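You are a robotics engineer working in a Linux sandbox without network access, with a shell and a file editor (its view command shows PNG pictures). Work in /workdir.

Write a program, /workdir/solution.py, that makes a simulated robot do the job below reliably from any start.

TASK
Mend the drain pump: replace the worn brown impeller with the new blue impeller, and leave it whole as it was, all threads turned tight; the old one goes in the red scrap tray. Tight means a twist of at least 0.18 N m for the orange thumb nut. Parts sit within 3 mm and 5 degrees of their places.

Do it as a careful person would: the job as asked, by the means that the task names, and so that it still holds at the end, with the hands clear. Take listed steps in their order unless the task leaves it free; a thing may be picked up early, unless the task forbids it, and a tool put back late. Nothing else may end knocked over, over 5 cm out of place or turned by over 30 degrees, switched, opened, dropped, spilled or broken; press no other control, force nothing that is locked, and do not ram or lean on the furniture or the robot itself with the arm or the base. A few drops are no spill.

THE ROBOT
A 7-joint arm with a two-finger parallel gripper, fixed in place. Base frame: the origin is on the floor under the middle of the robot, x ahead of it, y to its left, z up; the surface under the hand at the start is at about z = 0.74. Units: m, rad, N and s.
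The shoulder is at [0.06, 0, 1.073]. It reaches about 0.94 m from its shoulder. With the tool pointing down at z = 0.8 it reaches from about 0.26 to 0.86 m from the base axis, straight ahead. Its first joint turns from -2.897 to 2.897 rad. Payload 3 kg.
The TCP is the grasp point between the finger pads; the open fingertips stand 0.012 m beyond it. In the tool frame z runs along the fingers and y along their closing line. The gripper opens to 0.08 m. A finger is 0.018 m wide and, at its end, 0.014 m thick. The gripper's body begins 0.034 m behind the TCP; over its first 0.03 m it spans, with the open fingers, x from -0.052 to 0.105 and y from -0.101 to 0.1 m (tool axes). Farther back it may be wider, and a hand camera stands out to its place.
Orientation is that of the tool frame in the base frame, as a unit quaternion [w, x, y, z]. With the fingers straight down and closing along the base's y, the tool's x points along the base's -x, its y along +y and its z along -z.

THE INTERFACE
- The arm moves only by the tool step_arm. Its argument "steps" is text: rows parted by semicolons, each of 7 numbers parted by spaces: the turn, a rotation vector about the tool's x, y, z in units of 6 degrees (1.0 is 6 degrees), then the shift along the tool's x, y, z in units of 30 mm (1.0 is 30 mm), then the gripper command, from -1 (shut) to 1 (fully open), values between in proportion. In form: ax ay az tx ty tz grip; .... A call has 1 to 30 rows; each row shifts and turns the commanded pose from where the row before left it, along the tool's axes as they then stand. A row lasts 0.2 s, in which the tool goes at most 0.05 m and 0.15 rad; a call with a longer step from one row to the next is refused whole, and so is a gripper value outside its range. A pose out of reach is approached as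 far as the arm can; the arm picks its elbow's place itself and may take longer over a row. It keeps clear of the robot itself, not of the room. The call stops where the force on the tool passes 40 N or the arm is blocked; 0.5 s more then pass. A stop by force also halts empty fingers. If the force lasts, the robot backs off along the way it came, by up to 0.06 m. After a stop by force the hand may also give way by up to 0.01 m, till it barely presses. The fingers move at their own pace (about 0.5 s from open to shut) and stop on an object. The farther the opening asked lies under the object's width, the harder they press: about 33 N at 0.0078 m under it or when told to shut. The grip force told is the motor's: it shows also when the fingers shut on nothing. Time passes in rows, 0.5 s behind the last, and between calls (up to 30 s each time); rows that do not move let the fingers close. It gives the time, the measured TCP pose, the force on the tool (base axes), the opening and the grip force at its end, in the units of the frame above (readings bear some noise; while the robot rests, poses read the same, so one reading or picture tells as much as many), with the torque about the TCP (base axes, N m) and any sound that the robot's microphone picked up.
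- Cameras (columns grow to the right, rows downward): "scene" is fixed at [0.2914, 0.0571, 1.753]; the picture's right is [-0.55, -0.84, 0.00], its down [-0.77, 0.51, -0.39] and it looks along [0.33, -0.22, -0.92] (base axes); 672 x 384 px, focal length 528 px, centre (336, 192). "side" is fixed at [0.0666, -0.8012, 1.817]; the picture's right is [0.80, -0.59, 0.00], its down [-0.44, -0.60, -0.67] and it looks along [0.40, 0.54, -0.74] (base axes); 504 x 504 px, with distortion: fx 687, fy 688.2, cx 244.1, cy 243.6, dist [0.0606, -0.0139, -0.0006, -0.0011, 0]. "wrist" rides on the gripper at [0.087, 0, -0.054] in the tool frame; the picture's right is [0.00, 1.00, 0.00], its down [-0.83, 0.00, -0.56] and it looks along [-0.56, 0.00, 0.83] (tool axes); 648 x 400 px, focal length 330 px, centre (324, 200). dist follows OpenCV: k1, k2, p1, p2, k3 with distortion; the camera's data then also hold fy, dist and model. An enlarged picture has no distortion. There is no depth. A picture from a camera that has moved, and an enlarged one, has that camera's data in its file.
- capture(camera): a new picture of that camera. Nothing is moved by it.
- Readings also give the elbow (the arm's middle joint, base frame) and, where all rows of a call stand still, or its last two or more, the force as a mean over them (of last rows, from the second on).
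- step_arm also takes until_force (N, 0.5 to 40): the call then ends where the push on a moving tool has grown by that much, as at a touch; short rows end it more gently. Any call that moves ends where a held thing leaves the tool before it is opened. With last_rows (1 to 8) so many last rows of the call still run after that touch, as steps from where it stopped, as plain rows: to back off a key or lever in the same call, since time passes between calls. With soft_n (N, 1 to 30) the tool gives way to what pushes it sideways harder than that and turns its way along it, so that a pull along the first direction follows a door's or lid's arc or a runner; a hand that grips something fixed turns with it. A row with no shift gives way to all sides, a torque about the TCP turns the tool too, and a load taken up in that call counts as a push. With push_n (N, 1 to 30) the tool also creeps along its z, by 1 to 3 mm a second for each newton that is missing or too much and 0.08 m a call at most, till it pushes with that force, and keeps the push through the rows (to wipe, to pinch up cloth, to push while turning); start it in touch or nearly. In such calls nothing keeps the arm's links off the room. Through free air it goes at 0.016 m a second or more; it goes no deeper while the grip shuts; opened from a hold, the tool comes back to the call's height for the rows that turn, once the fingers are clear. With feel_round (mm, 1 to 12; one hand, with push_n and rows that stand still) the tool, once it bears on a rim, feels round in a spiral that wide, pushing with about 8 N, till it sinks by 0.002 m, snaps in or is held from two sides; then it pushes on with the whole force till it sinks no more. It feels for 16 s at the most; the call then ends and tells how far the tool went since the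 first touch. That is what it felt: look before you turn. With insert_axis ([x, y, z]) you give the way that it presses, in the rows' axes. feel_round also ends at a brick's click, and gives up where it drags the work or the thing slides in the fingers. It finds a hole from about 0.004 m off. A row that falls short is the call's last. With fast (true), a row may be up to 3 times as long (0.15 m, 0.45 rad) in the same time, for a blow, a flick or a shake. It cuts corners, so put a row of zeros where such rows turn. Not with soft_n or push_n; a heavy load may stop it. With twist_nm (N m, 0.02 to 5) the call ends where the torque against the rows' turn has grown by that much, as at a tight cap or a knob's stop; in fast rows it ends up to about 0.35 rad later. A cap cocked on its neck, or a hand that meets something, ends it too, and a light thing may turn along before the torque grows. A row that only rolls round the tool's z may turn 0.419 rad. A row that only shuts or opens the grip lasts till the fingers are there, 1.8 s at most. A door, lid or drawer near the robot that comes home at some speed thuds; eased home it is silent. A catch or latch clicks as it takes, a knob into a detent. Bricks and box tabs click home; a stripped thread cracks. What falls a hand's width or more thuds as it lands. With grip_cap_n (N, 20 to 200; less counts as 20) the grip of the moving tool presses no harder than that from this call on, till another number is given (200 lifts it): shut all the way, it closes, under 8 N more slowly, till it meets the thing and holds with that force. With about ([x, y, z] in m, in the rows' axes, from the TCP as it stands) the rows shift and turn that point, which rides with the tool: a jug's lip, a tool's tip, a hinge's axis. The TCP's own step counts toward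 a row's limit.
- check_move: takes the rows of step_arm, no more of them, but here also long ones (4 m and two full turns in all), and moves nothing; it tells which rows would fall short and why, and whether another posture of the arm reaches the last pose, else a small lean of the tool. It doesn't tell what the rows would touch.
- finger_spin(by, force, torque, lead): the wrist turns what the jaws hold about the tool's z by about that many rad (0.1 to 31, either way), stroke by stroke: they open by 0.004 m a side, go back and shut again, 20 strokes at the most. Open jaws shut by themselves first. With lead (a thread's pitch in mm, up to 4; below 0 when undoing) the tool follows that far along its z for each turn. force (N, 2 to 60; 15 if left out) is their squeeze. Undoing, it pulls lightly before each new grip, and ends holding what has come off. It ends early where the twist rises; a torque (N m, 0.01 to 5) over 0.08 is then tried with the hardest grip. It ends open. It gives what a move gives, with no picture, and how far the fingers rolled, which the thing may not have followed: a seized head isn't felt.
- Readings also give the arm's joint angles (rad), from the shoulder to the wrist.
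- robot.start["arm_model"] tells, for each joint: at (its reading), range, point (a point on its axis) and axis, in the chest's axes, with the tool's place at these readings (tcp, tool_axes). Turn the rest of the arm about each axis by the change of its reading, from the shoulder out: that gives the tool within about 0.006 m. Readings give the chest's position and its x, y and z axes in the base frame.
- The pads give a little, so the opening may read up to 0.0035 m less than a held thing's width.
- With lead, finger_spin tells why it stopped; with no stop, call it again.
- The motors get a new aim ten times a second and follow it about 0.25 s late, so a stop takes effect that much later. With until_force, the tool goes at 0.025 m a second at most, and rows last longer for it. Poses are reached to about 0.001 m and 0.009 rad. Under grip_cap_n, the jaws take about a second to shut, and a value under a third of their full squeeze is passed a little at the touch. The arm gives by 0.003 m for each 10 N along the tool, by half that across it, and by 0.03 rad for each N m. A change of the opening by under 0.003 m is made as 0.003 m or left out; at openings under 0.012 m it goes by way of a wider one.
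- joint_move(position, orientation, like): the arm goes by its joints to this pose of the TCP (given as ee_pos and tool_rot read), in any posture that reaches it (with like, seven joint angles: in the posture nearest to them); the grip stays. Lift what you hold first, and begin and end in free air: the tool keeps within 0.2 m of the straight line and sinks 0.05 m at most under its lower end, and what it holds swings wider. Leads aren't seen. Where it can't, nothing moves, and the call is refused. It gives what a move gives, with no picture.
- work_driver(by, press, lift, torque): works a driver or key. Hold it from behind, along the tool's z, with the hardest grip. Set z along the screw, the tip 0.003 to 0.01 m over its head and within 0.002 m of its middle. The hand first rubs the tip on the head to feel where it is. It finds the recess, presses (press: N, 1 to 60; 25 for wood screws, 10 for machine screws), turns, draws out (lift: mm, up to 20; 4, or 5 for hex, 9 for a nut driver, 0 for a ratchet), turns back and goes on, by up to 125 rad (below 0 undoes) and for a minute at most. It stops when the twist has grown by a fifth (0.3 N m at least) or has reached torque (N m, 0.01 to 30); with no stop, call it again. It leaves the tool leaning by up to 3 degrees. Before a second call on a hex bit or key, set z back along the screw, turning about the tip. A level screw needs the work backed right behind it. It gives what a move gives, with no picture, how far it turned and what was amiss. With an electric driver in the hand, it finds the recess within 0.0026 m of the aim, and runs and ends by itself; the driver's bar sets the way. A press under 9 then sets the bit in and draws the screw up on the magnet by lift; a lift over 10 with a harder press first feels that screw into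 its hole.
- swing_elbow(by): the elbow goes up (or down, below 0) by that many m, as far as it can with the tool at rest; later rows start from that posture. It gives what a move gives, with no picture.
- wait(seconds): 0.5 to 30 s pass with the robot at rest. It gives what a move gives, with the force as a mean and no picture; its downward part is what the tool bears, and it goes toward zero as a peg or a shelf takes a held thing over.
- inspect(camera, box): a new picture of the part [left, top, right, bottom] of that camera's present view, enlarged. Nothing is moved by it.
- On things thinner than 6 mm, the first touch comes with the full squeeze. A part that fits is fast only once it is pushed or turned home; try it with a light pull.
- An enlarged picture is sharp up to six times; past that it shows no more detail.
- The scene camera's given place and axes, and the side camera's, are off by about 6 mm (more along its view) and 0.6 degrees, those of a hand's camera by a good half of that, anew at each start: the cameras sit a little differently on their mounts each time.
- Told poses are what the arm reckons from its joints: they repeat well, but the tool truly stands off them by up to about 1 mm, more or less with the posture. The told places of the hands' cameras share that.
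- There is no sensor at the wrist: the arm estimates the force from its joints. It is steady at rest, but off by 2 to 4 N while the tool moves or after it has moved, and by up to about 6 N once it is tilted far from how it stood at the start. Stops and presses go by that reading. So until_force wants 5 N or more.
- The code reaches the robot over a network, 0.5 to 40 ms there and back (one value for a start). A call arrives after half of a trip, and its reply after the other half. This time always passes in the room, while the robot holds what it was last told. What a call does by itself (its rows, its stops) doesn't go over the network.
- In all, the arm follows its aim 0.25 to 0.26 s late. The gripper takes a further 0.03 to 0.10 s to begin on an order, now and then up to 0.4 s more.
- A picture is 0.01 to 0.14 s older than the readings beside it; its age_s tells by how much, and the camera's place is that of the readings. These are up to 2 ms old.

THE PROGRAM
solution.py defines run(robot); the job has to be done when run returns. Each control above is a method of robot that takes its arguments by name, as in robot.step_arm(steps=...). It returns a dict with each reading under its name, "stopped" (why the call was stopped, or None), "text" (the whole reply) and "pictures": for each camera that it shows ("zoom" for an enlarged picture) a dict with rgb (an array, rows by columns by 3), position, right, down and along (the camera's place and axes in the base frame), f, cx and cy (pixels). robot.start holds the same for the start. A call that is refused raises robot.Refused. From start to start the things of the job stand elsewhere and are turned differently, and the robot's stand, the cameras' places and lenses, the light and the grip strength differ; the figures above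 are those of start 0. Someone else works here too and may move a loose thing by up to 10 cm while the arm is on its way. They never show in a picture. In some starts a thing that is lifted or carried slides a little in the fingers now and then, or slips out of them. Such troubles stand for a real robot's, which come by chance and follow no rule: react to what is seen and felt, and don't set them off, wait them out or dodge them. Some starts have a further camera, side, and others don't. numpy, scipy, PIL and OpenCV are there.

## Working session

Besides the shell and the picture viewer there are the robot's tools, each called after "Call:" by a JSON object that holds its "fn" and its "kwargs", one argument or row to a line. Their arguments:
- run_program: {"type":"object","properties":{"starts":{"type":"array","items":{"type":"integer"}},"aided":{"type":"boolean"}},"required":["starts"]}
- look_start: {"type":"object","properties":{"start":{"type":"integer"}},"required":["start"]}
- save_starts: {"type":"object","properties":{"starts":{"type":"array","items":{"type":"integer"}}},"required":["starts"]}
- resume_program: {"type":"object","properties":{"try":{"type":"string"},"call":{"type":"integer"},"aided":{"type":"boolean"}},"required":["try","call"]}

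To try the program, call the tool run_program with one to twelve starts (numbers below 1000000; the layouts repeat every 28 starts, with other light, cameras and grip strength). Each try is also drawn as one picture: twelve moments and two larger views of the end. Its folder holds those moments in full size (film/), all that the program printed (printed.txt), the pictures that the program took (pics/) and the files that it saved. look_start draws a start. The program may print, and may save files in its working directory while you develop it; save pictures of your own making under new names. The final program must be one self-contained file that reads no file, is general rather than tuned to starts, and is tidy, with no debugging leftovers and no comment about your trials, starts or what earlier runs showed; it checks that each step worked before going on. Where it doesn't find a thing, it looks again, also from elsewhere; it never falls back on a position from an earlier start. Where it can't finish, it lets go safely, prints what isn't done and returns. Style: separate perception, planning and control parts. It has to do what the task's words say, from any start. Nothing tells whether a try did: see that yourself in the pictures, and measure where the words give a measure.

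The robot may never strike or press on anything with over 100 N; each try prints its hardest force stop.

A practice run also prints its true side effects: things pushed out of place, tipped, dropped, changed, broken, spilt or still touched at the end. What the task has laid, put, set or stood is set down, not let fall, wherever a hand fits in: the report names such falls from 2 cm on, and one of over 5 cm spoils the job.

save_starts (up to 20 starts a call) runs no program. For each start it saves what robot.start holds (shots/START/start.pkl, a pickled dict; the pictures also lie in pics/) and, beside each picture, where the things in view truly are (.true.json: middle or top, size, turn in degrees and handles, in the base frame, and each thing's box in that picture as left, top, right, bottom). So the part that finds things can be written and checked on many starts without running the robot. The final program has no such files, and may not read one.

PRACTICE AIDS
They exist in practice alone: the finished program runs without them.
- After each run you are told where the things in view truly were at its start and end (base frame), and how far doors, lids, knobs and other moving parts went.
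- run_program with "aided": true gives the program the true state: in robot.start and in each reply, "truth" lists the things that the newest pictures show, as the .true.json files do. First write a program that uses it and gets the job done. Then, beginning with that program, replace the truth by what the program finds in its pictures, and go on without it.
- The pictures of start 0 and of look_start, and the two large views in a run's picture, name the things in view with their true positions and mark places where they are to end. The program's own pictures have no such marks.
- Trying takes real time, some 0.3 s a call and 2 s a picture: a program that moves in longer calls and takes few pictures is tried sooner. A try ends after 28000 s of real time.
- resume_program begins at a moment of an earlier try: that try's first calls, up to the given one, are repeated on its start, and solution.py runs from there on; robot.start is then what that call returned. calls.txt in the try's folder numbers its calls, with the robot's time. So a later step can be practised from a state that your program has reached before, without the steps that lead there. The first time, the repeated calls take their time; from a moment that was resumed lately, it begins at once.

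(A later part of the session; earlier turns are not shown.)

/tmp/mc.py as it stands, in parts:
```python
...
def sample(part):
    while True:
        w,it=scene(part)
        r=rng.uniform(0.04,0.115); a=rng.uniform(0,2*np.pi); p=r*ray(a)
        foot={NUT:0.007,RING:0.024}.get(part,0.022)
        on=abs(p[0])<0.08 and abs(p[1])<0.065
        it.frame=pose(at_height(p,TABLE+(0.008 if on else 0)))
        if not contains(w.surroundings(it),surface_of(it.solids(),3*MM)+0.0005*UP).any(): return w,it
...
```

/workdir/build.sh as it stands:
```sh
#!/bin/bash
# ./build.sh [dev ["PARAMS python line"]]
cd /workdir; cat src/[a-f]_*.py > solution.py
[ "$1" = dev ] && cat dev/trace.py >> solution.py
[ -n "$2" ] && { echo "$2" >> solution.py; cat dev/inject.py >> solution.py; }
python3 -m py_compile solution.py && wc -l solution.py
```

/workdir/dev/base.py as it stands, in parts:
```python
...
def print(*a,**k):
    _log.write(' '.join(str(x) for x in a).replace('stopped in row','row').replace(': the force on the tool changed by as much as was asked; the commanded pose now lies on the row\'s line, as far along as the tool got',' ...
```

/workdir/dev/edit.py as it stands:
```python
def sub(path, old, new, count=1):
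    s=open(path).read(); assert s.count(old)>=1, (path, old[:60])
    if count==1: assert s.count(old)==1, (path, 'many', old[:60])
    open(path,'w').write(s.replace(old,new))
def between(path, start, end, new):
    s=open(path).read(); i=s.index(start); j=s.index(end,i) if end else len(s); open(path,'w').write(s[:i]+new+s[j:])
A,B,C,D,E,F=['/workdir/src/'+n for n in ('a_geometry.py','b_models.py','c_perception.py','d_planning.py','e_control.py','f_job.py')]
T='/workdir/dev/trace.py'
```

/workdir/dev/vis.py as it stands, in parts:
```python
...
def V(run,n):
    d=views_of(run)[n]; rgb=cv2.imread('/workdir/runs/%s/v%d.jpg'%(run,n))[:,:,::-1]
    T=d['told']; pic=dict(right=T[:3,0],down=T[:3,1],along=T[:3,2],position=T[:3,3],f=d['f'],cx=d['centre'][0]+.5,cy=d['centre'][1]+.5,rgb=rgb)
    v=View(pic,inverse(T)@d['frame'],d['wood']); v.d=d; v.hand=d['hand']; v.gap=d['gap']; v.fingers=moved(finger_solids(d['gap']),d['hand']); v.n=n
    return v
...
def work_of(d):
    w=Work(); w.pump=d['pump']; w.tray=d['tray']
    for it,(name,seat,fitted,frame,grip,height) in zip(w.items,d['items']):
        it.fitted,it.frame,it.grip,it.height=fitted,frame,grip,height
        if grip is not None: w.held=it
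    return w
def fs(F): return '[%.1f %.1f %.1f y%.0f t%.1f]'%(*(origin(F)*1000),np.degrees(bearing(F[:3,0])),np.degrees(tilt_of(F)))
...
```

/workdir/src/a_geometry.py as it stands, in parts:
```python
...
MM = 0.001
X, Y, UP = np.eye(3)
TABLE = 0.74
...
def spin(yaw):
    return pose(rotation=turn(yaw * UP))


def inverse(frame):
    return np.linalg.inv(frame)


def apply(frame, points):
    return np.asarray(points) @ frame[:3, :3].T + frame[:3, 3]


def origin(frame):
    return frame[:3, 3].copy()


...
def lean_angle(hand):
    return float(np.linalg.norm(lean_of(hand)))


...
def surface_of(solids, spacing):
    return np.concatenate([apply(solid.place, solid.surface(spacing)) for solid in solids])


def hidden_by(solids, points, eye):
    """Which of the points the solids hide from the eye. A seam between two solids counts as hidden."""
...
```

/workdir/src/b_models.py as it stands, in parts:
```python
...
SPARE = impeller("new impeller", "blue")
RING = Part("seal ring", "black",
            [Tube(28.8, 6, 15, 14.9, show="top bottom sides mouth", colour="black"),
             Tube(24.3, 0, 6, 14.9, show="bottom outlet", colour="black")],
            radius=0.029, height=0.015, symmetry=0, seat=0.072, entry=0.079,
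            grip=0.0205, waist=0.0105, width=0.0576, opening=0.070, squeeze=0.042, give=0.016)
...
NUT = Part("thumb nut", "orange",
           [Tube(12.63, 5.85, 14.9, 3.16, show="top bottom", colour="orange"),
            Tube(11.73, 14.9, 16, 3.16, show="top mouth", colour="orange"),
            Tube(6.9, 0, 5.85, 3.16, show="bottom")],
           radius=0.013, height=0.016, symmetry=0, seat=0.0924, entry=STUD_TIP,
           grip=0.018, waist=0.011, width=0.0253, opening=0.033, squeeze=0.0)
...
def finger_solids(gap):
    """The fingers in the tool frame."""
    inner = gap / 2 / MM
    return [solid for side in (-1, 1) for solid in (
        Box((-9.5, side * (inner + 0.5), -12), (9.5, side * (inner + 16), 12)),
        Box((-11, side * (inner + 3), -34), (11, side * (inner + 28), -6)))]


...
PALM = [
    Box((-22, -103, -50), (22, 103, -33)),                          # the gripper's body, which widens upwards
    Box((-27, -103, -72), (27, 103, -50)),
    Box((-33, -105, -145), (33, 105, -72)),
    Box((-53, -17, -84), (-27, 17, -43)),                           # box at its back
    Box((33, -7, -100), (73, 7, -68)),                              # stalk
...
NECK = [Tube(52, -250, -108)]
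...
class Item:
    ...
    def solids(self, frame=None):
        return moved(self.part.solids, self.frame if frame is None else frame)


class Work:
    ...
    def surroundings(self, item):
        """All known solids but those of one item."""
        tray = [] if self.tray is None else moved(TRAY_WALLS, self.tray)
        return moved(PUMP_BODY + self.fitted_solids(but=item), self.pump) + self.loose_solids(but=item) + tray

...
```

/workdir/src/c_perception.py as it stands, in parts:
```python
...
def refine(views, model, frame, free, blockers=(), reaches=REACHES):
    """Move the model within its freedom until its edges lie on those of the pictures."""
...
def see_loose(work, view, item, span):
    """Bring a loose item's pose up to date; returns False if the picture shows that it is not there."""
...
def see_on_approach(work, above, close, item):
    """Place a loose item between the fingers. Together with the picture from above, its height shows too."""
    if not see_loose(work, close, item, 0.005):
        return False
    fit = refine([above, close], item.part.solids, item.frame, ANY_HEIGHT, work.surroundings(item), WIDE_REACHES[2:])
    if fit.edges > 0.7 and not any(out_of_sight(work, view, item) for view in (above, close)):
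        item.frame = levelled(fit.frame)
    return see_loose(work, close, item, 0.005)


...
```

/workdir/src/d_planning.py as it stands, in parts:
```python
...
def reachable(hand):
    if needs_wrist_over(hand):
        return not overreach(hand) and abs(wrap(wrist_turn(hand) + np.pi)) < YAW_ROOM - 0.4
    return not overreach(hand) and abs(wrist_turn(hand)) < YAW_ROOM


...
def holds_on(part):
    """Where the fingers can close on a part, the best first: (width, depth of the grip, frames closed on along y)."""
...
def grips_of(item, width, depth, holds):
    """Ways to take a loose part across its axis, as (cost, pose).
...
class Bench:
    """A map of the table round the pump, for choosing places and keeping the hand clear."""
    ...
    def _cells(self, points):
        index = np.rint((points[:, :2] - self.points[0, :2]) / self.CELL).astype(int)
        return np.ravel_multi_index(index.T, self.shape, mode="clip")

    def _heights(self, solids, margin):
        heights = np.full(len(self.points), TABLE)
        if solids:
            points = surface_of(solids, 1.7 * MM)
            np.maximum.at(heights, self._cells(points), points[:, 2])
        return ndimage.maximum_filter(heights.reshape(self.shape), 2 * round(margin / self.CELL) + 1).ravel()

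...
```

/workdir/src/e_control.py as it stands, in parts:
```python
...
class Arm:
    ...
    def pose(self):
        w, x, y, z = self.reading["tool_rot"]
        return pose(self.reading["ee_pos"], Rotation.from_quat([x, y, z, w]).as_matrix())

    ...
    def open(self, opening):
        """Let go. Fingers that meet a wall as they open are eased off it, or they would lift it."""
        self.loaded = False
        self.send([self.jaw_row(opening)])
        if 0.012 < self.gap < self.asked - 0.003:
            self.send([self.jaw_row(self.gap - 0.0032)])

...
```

View /tmp/m.png

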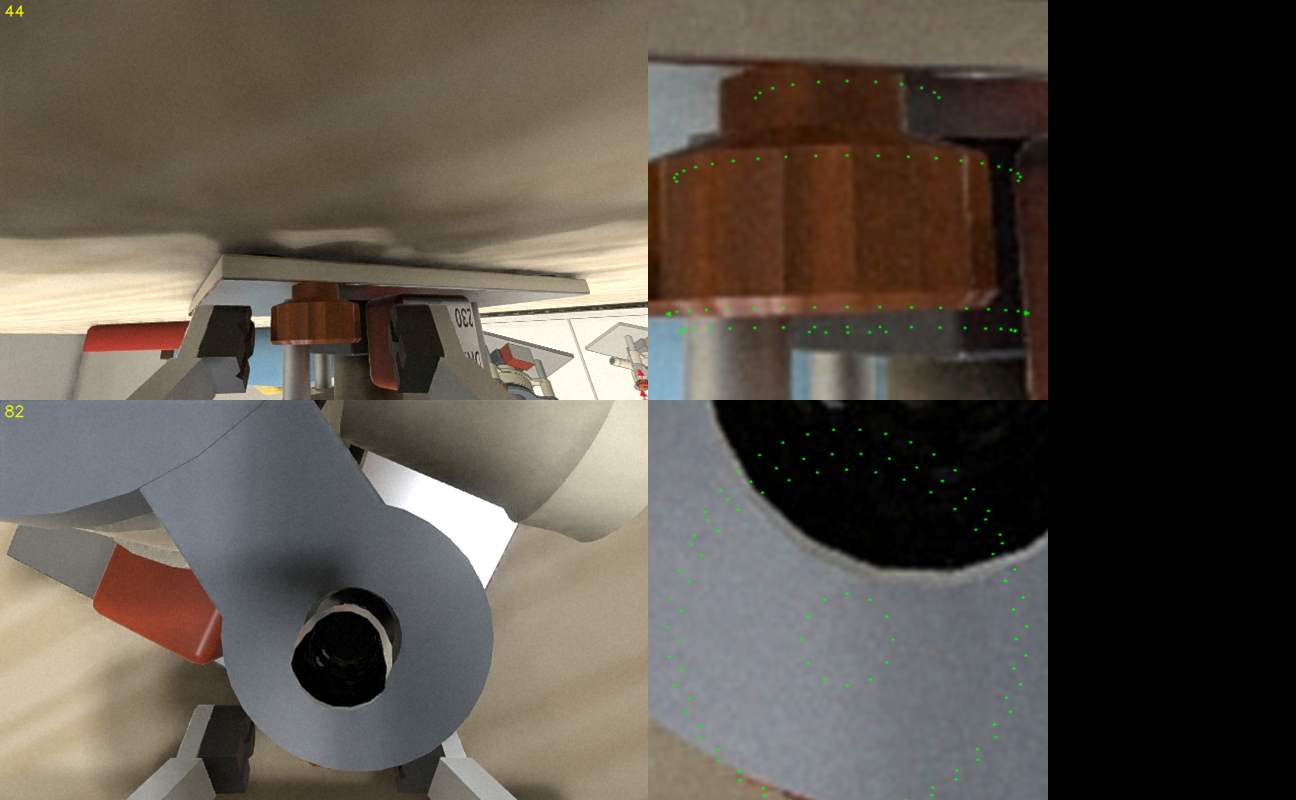

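```bash
cd /workdir; python3 - <<'EOF'
exec(open('/workdir/dev/edit.py').read())
sub(C,'''    if not see_loose(work, close, item, 0.005):
        return False
    fit = refine([above, close]''','''    see_loose(work, close, item, 0.005)
    fit = refine([above, close]''')
EOF
cat > /tmp/a.py <<'EOF'
exec(open('/workdir/dev/vis.py').read())
run='040_start66'
v=V(run,44); w=work_of(v.d); it=w.nuts[2]
print(see_on_approach(w,V(run,31),v,it),fs(it.frame))
EOF
python3 /tmp/a.py; ls -lt dev /tmp/*.py | head -50; grep -h "EXAMINE.*True" runs/0[23]*/log.txt | cut -c1-90 | wc -l; sed -n 1,135p src/a_geometry.py
```

```text
True [104.6 485.0 751.6 y-2 t2.9]
-rw-r--r-- 1 agent agent  155 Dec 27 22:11 /tmp/a.py
-rw-r--r-- 1 agent agent  838 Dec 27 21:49 /tmp/fk.py
-rw-r--r-- 1 agent agent 2552 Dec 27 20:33 /tmp/mc.py
-rw-r--r-- 1 agent agent  982 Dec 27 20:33 /tmp/drops.py
-rw-r--r-- 1 agent agent 3007 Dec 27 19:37 /tmp/e.py
-rw-r--r-- 1 agent agent 1359 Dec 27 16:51 /tmp/b.py
-rw-r--r-- 1 agent agent  630 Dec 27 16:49 /tmp/z.py
-rw-r--r-- 1 agent agent  435 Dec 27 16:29 /tmp/t.py
-rw-r--r-- 1 agent agent 2851 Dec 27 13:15 /tmp/e3.py
-rw-r--r-- 1 agent agent  371 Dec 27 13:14 /tmp/e2.py
-rw-r--r-- 1 agent agent 5163 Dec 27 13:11 /tmp/e1.py
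-rw-r--r-- 1 agent agent  910 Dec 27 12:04 /tmp/d.py
-rw-r--r-- 1 agent agent 1144 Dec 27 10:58 /tmp/c.py
-rw-r--r-- 1 agent agent 2035 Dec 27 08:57 /tmp/t10.py
-rw-r--r-- 1 agent agent 1631 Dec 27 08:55 /tmp/t9.py
-rw-r--r-- 1 agent agent 1739 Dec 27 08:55 /tmp/t8.py
-rw-r--r-- 1 agent agent  390 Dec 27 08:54 /tmp/t7.py
-rw-r--r-- 1 agent agent  977 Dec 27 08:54 /tmp/t6.py
-rw-r--r-- 1 agent agent  456 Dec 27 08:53 /tmp/t5.py
-rw-r--r-- 1 agent agent  580 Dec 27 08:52 /tmp/t4.py
-rw-r--r-- 1 agent agent  757 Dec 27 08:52 /tmp/t3.py
-rw-r--r-- 1 agent agent  758 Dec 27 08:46 /tmp/t2.py
-rw-r--r-- 1 agent agent  495 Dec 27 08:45 /tmp/t1.py

dev:
total 132
-rw-r--r-- 1 agent agent  523 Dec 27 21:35 near.txt
-rw-r--r-- 1 agent agent 6560 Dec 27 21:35 trace.py
-rw-r--r-- 1 agent agent 1284 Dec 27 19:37 exam.py
-rw-r--r-- 1 agent agent 1369 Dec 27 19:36 mkresume.py
-rw-r--r-- 1 agent agent  409 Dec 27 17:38 flip.txt
-rw-r--r-- 1 agent agent 2534 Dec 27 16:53 inject.py
-rw-r--r-- 1 agent agent  930 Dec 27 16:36 free.py
-rw-r--r-- 1 agent agent 1392 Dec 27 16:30 caltest.py
-rw-r--r-- 1 agent agent 1518 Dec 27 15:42 regrip.py
-rw-r--r-- 1 agent agent  812 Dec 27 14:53 seats.py
-rw-r--r-- 1 agent agent 3161 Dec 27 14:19 vis.py
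-rw-r--r-- 1 agent agent 1363 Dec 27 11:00 turns.py
-rw-r--r-- 1 agent agent  579 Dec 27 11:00 twist.py
-rw-r--r-- 1 agent agent  524 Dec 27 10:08 edit.py
-rw-r--r-- 1 agent agent  399 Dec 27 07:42 t8.py
-rw-r--r-- 1 agent agent  682 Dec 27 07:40 t6.py
-rw-r--r-- 1 agent agent 3204 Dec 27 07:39 wc.pkl
-rw-r--r-- 1 agent agent 2200 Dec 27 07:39 t7.py
-rw-r--r-- 1 agent agent 3805 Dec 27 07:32 vis0.py
-rw-r--r-- 1 agent agent 6222 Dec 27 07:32 geo0.py
-rw-r--r-- 1 agent agent  563 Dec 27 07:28 t5.py
-rw-r--r-- 1 agent agent 1553 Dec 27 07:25 t4.py
-rw-r--r-- 1 agent agent 2513 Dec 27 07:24 dims.pkl
-rw-r--r-- 1 agent agent 1340 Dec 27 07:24 t3.py
98
"""Replace the impeller of a drain pump.

The pump is taken apart (three thumb nuts, cover, seal ring, worn impeller) and
put together again round the new impeller. Every part is found by fitting a
model of its edges to pictures of the hand camera, both where it lies and in the
fingers, and every step is checked before the next one begins.

Sections: geometry, models, perception, planning, control, the job.
Units are m, rad, N and s; poses are 4 x 4 matrices in the base frame.
"""
import copy
from contextlib import suppress
from dataclasses import dataclass
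from functools import cached_property
from typing import NamedTuple

import cv2
import numpy as np
from scipy import ndimage
from scipy.spatial.transform import Rotation

MM = 0.001
X, Y, UP = np.eye(3)
TABLE = 0.74


# =============================================================================
# Geometry
# =============================================================================

def turn(rotvec):
    return Rotation.from_rotvec(rotvec).as_matrix()


def rotvec_of(matrix):
    return Rotation.from_matrix(matrix).as_rotvec()


def pose(position=(0, 0, 0), rotation=None):
    result = np.eye(4)
    result[:3, 3] = position
    if rotation is not None:
        result[:3, :3] = rotation
    return result


def spin(yaw):
    return pose(rotation=turn(yaw * UP))


def inverse(frame):
    return np.linalg.inv(frame)


def apply(frame, points):
    return np.asarray(points) @ frame[:3, :3].T + frame[:3, 3]


def origin(frame):
    return frame[:3, 3].copy()


def shifted(frame, shift):
    return pose(shift) @ frame


def turned(frame, rotvec, about):
    return pose(about, turn(rotvec)) @ pose(-about) @ frame


def at_height(point, height):
    return np.array([point[0], point[1], height])


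def ray(angle):
    return np.array([np.cos(angle), np.sin(angle), 0.0])


def bearing(vector):
    return float(np.arctan2(vector[1], vector[0]))


def tilt_of(frame):
    return float(np.arccos(np.clip(frame[2, 2], -1, 1)))


def unit(vector):
    return vector / (np.linalg.norm(vector, axis=-1, keepdims=True) + 1e-12)


def wrap(angle, period=2 * np.pi):
    return (angle + period / 2) % period - period / 2


def flat_distance(a, b):
    return float(np.hypot(a[0] - b[0], a[1] - b[1]))


def lattice(*axes):
    return np.stack(np.meshgrid(*axes, indexing="ij"), -1).reshape(-1, len(axes))


def spread(low, high, step):
    return np.linspace(low, high, int(np.ceil((high - low) / step - 1e-6)) + 1)


def hand_pose(position, yaw, lean=(0, 0, 0)):
    """Fingers down with the camera looking towards yaw, then leant by a level rotation vector."""
    return pose(position, turn(lean) @ turn(yaw * UP) @ np.diag([-1.0, 1.0, -1.0]))


def lean_of(hand):
    axis = np.cross(-UP, hand[:3, 2])
    return unit(axis) * np.arctan2(np.linalg.norm(axis), -hand[2, 2])


def lean_angle(hand):
    return float(np.linalg.norm(lean_of(hand)))


def yaw_of(hand):
    return bearing(turn(-lean_of(hand)) @ -hand[:3, 0])


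def gap_between(a, b):
    """How far two poses are apart, as the distance of points 4 cm from their origins."""
    step = inverse(a) @ b
    return np.linalg.norm(np.r_[origin(step), 0.04 * rotvec_of(step[:3, :3])])


def _slab(start, step, low, high):
    step = np.where(np.abs(step) < 1e-12, 1e-12, step)
    a, b = (low - start) / step, (high - start) / step
    return np.minimum(a, b), np.maximum(a, b)
```

```bash
cd /workdir; cat /tmp/drops.py; cat /tmp/mc.py; python3 /tmp/drops.py | tail -70 | cut -c1-150
```

```text
exec(open('/workdir/dev/vis.py').read())
import os
out=[]
for f in sorted(glob.glob('runs/0[123]*/log.txt')):
    run=f.split('/')[1]; L=open(f).read().split('\n'); last=None
    for k,l in enumerate(L):
        m=re.search(r'c(\d+) EXAMINE (.*) True \[(\S+) (\S+) (\S+) y(\S+) t(\S+)\]',l)
        if not m: continue
        p=np.array([float(m.group(i)) for i in (3,4,5)])/1000
        if last is not None and np.linalg.norm(p-last)<0.004: continue
        last=p
        try: d=views_of(run)[int(m.group(1))]
        except Exception as e: continue
        q=apply(inverse(d['pump']),p)*1000
        if np.hypot(*q[:2])>150: continue
        plans=[x.split('PLAN')[1][:14] for x in L[k:k+14] if 'PLAN' in x]
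        fr=[x[2] for x in d['fits'] if x[0]=='in_any_pose']
        print(run,m.group(1),m.group(2),np.round(q),'r%.0f'%np.hypot(*q[:2]),'t',m.group(7),plans)
        if fr: out.append((run,int(m.group(1)),m.group(2),fr[-1]))
pickle.dump(out,open('/tmp/drops.pkl','wb'))
exec(open('/workdir/dev/vis.py').read())
rng=np.random.default_rng(0)
def scene(part):
    w=Work(); w.pump=pose((0,0,TABLE))
    if part is NUT: it=w.nuts[2]; w.nuts[1].fitted=bool(rng.integers(2)); w.worn.fitted=False
    elif part is RING:
        it=w.ring
        for n in w.nuts+[w.cover]: n.fitted=False
    else:
        it=w.spare
        for n in w.nuts+[w.cover,w.ring,w.worn]: n.fitted=False
    it.fitted=False
    return w,it
def inside(solids,P):
    return hidden_by(solids,P,None) 
def contains(solids,P):
    hit=np.zeros(len(P),bool)
    for s in solids:
        q=apply(inverse(s.place),P)
        if isinstance(s,Tube):
            r=np.hypot(q[:,0],q[:,1]); hit|=(r<s.radius)&(r>=s.bore)&(q[:,2]>s.low)&(q[:,2]<s.high)
        else: hit|=np.all((q>s.low)&(q<s.high),1)
    return hit
def sample(part):
    while True:
        w,it=scene(part)
        r=rng.uniform(0.04,0.115); a=rng.uniform(0,2*np.pi); p=r*ray(a)
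        foot={NUT:0.007,RING:0.024}.get(part,0.022)
        on=abs(p[0])<0.08 and abs(p[1])<0.065
        it.frame=pose(at_height(p,TABLE+(0.008 if on else 0)))
        if not contains(w.surroundings(it),surface_of(it.solids(),3*MM)+0.0005*UP).any(): return w,it
if __name__=='__main__':
  b=Bench(np.zeros(3)); b.bare[:]=True
  for part in (NUT,RING,SPARE):
    res=[]
    for n in range(40):
        w,it=sample(part); close=b._heights(w.surroundings(it),2.5*MM); hands=[]
        taken=surface_of(it.solids(),2*MM)
        for width,depth,holds in holds_on(part):
            opening=width+0.008
            body=PALM+finger_solids(opening)
            shape = np.r_[surface_of(PALM, 6 * MM), surface_of(finger_solids(opening), 4 * MM), surface_of(NECK, 0.012)]
            for cost,hand in grips_of(it,width,depth,holds):
                P=apply(hand,shape)
                if np.all(P[:,2]>close[b._cells(P)]+2*MM) and not hidden_by(body, apply(inverse(hand), taken), 100 * UP).any(): hands.append(hand)
        ok=[];ok2=[]
        for dist in (0.48,0.55,0.62,0.7):
            for yaw in np.radians(np.arange(0,360,30)):
                T=pose((0.06+dist,0,0))@spin(yaw)
                ok.append(any(reachable(T@h) for h in hands))
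                ok2.append(any(not overreach(T@h) for h in hands))
        res.append((np.linalg.norm(origin(it.frame)[:2])*1000,len(hands),np.mean(ok),np.mean(ok2)))
    res=np.array(res); print(part.name,'geom',np.mean(res[:,1]>0),'now',res[:,2].mean(),'any wrist',res[:,3].mean())
    res=res[np.argsort(res[:,0])]; print(' '.join('%d:%d/%.1f'%tuple(x[:3]) for x in res))
017_start1 430 new impeller [-136.   46.    0.] r143 t 0.0 [" 0.03 ('at', a", " 0.03 ('at', a"]
017_start13 341 seal ring [ 0.  1. 72.] r1 t 0.5 []
017_start2 339 seal ring [ 0. -0. 71.] r0 t 0.6 []
017_start6 345 seal ring [-0.  1. 70.] r1 t 0.7 []
017_start8 342 seal ring [ 0. -0. 72.] r0 t 0.3 []
020_start10 210 thumb nut [ 70. -28.  10.] r75 t 4.5 [' 0.041 None 0.', ' 0.033 None 0.']
020_start11 209 thumb nut [ 46. -25. 128.] r52 t 174.4 [" 0.041 ('at', ", " 0.041 ('at', "]
020_start11 391 cover [-44. -97.   4.] r106 t 8.1 [" 0.044 ('at', ", " 0.044 ('at', "]
020_start11 455 seal ring [104. -11.   0.] r105 t 3.7 [" 0.074 ('at', ", " 0.074 ('at', "]
020_start15 130 thumb nut [  8.  10. 126.] r12 t 1.8 [" 0.041 ('at', ", " 0.041 ('at', "]
020_start17 402 worn impeller [ 79. -97.  21.] r125 t 115.7 [' 0.03 None 0.3', ' 0.022 None 0.']
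020_start20 500 seal ring [ 11. 113.   0.] r113 t 0.0 [" 0.074 ('at', ", " 0.074 ('at', "]
020_start22 283 thumb nut [ 36. -82.   0.] r90 t 0.0 [" 0.041 ('at', ", " 0.041 ('at', "]
020_start5 356 seal ring [-1.  0. 72.] r1 t 1.9 []
020_start5 449 new impeller [-47.  31.   8.] r56 t 0.0 [" 0.03 ('at', a", " 0.03 ('at', a"]
020_start7 212 thumb nut [ 26. -78.   0.] r82 t 0.0 [" 0.041 ('at', ", " 0.041 ('at', "]
020_start7 478 new impeller [-134.  -35.    0.] r138 t 0.0 [" 0.03 ('at', a"]
020_start8 408 new impeller [-58.  86.   4.] r103 t 11.9 [" 0.03 ('at', a"]
024_start12 27 cover [ -15. -132.   39.] r133 t 179.9 [' 0.044 None 0.', ' 0.036 None 0.', " 0.037 ('at', ", ' 0.044 None 0.']
025_start17 27 worn impeller [ 79. -97.  21.] r125 t 115.7 [' 0.03 None 0.3', ' 0.022 None 0.', " 0.06 ('at', a", ' 0.03 None 0.3']
026_start36 439 seal ring [-106.   91.   -0.] r139 t 0.0 [" 0.074 ('at', "]
026_start55 445 seal ring [-87. -12.   3.] r88 t 14.9 [" 0.074 ('at', ", " 0.074 ('at', "]
032_start61 319 seal ring [-116.   57.   -0.] r130 t 0.0 [" 0.074 ('at', ", " 0.074 ('at', "]
032_start63 405 seal ring [-85. -12.   8.] r86 t 19.2 [" 0.074 ('at', "]
032_start64 427 seal ring [-48.  67.   9.] r82 t 21.3 [' 0.074 None 0.', ' 0.066 None 0.']
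032_start66 633 thumb nut [ 51. -60.   8.] r79 t 0.0 [' 0.041 None 0.', ' 0.033 None 0.']
032_start67 315 seal ring [ 0. -0. 72.] r0 t 0.8 []
035_start66 26 thumb nut [ 50. -59.  11.] r78 t 5.1 [" 0.041 ('at', ", " 0.041 ('at', "]
037_start66 26 thumb nut [ 50. -59.  11.] r78 t 3.5 [" 0.041 ('at', ", " 0.041 ('at', "]
```

```bash
cd /workdir; cat > /tmp/mc2.py <<'EOF'
src=open('/tmp/mc.py').read().split("if __name__")[0]; exec(src)
from scipy.spatial import cKDTree
b=Bench(np.zeros(3)); b.bare[:]=True
part={'n':NUT,'r':RING,'s':SPARE}[sys.argv[1]]
res=[]
for n in range(int(sys.argv[2])):
    w,it=sample(part); sur=w.surroundings(it); close=b._heights(sur,2.5*MM); H=[];H3=[]
    tree=cKDTree(surface_of(sur,1.7*MM))
    taken=surface_of(it.solids(),2*MM)
    for width,depth,holds in holds_on(part):
        opening=width+0.008
        body=PALM+finger_solids(opening)
        shape = np.r_[surface_of(PALM, 6 * MM), surface_of(finger_solids(opening), 4 * MM), surface_of(NECK, 0.012)]
        for cost,hand in grips_of(it,width,depth,holds):
            P=apply(hand,shape)
            if P[:,2].min()<TABLE+2*MM: continue
            low=P[:,2]<=close[b._cells(P)]+2*MM
            if low.any():
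                if lean_angle(hand)<0.2: continue
                if np.isfinite(tree.query(P[low],distance_upper_bound=3*MM)[0]).any(): continue
                back=-(0.028+0.03*lean_angle(hand))*hand[:3,2]
                if np.any((P+back)[:,2]<=close[b._cells(P+back)]+2*MM): continue
                if any(np.isfinite(tree.query(P[low]+s*back,distance_upper_bound=3*MM)[0]).any() for s in (0.15,0.3,0.5,0.75)): continue
            if hidden_by(body, apply(inverse(hand), taken), 100 * UP).any(): continue
            H3.append(hand)
            if not low.any(): H.append(hand)
    ok=[];ok3=[]
    for dist in (0.48,0.55,0.62,0.7):
        for yaw in np.radians(np.arange(0,360,30)):
            T=pose((0.06+dist,0,0))@spin(yaw)
            ok.append(any(reachable(T@h) for h in H)); ok3.append(any(reachable(T@h) for h in H3))
    res.append((*origin(it.frame)[:2]*1000,np.mean(ok),np.mean(ok3)))
res=np.array(res); print(part.name,'now',res[:,2].mean(),'3d',res[:,3].mean())
print(' '.join('(%d,%d)%.1f/%.1f'%tuple(x) for x in res if x[2]<0.95))
EOF
(timeout 500 python3 /tmp/mc2.py n 90 > /tmp/n.txt &) ; timeout 500 python3 /tmp/mc2.py r 50; sleep 20; cat /tmp/n.txt
```

```text
seal ring now 0.9170833333333335 3d 0.94125
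(-55,29)0.9/0.9 (113,-13)0.9/0.9 (6,98)0.9/0.9 (38,52)0.9/0.9 (54,18)0.0/0.8 (53,41)0.8/0.9 (78,-38)0.9/0.9 (-69,35)0.9/0.9 (-59,27)0.9/0.9 (3,59)0.9/0.9 (16,105)0.9/0.9 (-52,32)0.9/0.9 (-61,29)0.9/0.9 (75,-11)0.9/0.9 (1,104)0.9/0.9 (67,42)0.9/0.9 (76,-5)0.9/0.9 (76,-46)0.9/0.9 (-67,35)0.9/0.9 (15,98)0.9/0.9 (-58,33)0.9/0.9 (61,52)0.9/0.9 (70,0)0.9/0.9 (111,-18)0.9/0.9 (68,46)0.9/0.9 (62,30)0.9/0.9 (-68,32)0.9/0.9 (58,60)0.9/1.0 (77,11)0.9/0.9 (-52,-20)0.9/0.9 (76,38)0.9/0.9 (76,-54)0.9/0.9 (-58,45)0.9/0.9 (-70,35)0.9/0.9 (-67,14)0.9/0.9 (78,-47)0.9/0.9 (-57,43)0.9/0.9
```

```bash
sleep 45; cat /tmp/n.txt
```

```text
thumb nut now 0.7453703703703705 3d 0.881712962962963
(58,15)0.0/0.9 (-10,-84)0.9/0.9 (74,-32)0.8/0.9 (-101,-26)0.9/0.9 (-55,29)0.9/0.9 (113,-13)0.9/0.9 (45,51)0.9/0.9 (-92,-14)0.9/0.9 (58,-48)0.9/0.9 (-50,41)0.9/0.9 (-22,38)0.0/0.7 (54,18)0.0/0.9 (46,29)0.0/0.9 (-25,79)0.8/0.9 (53,41)0.9/0.9 (-75,-14)0.9/0.9 (112,10)0.9/0.9 (104,-12)0.9/0.9 (50,-8)0.0/0.0 (66,-30)0.0/0.9 (100,44)0.9/0.9 (94,41)0.9/0.9 (70,-15)0.0/0.9 (-4,82)0.8/0.9 (16,105)0.9/0.9 (-19,79)0.8/0.9 (-42,28)0.8/0.9 (34,-62)0.9/0.9 (59,31)0.8/0.9 (-13,87)0.9/0.9 (97,38)0.9/0.9 (-72,5)0.9/0.9 (39,-45)0.0/0.0 (-105,-7)0.9/0.9 (-46,104)0.9/0.9 (36,45)0.7/0.9 (58,-37)0.8/0.9 (-72,-38)0.9/1.0 (-78,-11)0.9/0.9 (46,-5)0.0/0.0 (-95,-60)0.9/0.9 (100,49)0.9/0.9 (63,26)0.7/0.9 (44,22)0.0/0.9 (-37,82)0.9/0.9 (-74,-3)0.9/0.9 (76,-5)0.0/0.9 (76,-46)0.9/1.0 (64,-2)0.8/0.9 (22,-90)0.9/0.9 (-36,43)0.8/0.9 (61,52)0.9/0.9 (70,0)0.8/0.9 (40,-83)0.9/0.9 (111,-18)0.9/0.9 (49,-57)0.9/0.9 (68,46)0.9/0.9 (-45,6)0.0/0.8 (-64,33)0.9/0.9 (40,-81)0.9/0.9 (-67,92)0.9/0.9 (-61,-38)0.9/0.9 (35,-41)0.0/0.0 (61,-45)0.9/0.9 (-32,58)0.9/0.9 (-54,-4)0.0/0.8 (-92,-34)0.9/1.0 (69,-3)0.0/0.9 (76,-54)0.9/1.0 (53,26)0.0/0.9
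```

```bash
cd /workdir; python3 - <<'EOF'
exec(open('/workdir/dev/edit.py').read())
sub(C,'''    see_loose(work, close, item, 0.005)
    fit = refine([above, close]''','''    if not see_loose(work, close, item, 0.005):
        return False
    fit = refine([above, close]''')
EOF
cp -r src old/src_v8; ./build.sh dev
```

```text
2180 solution.py
```

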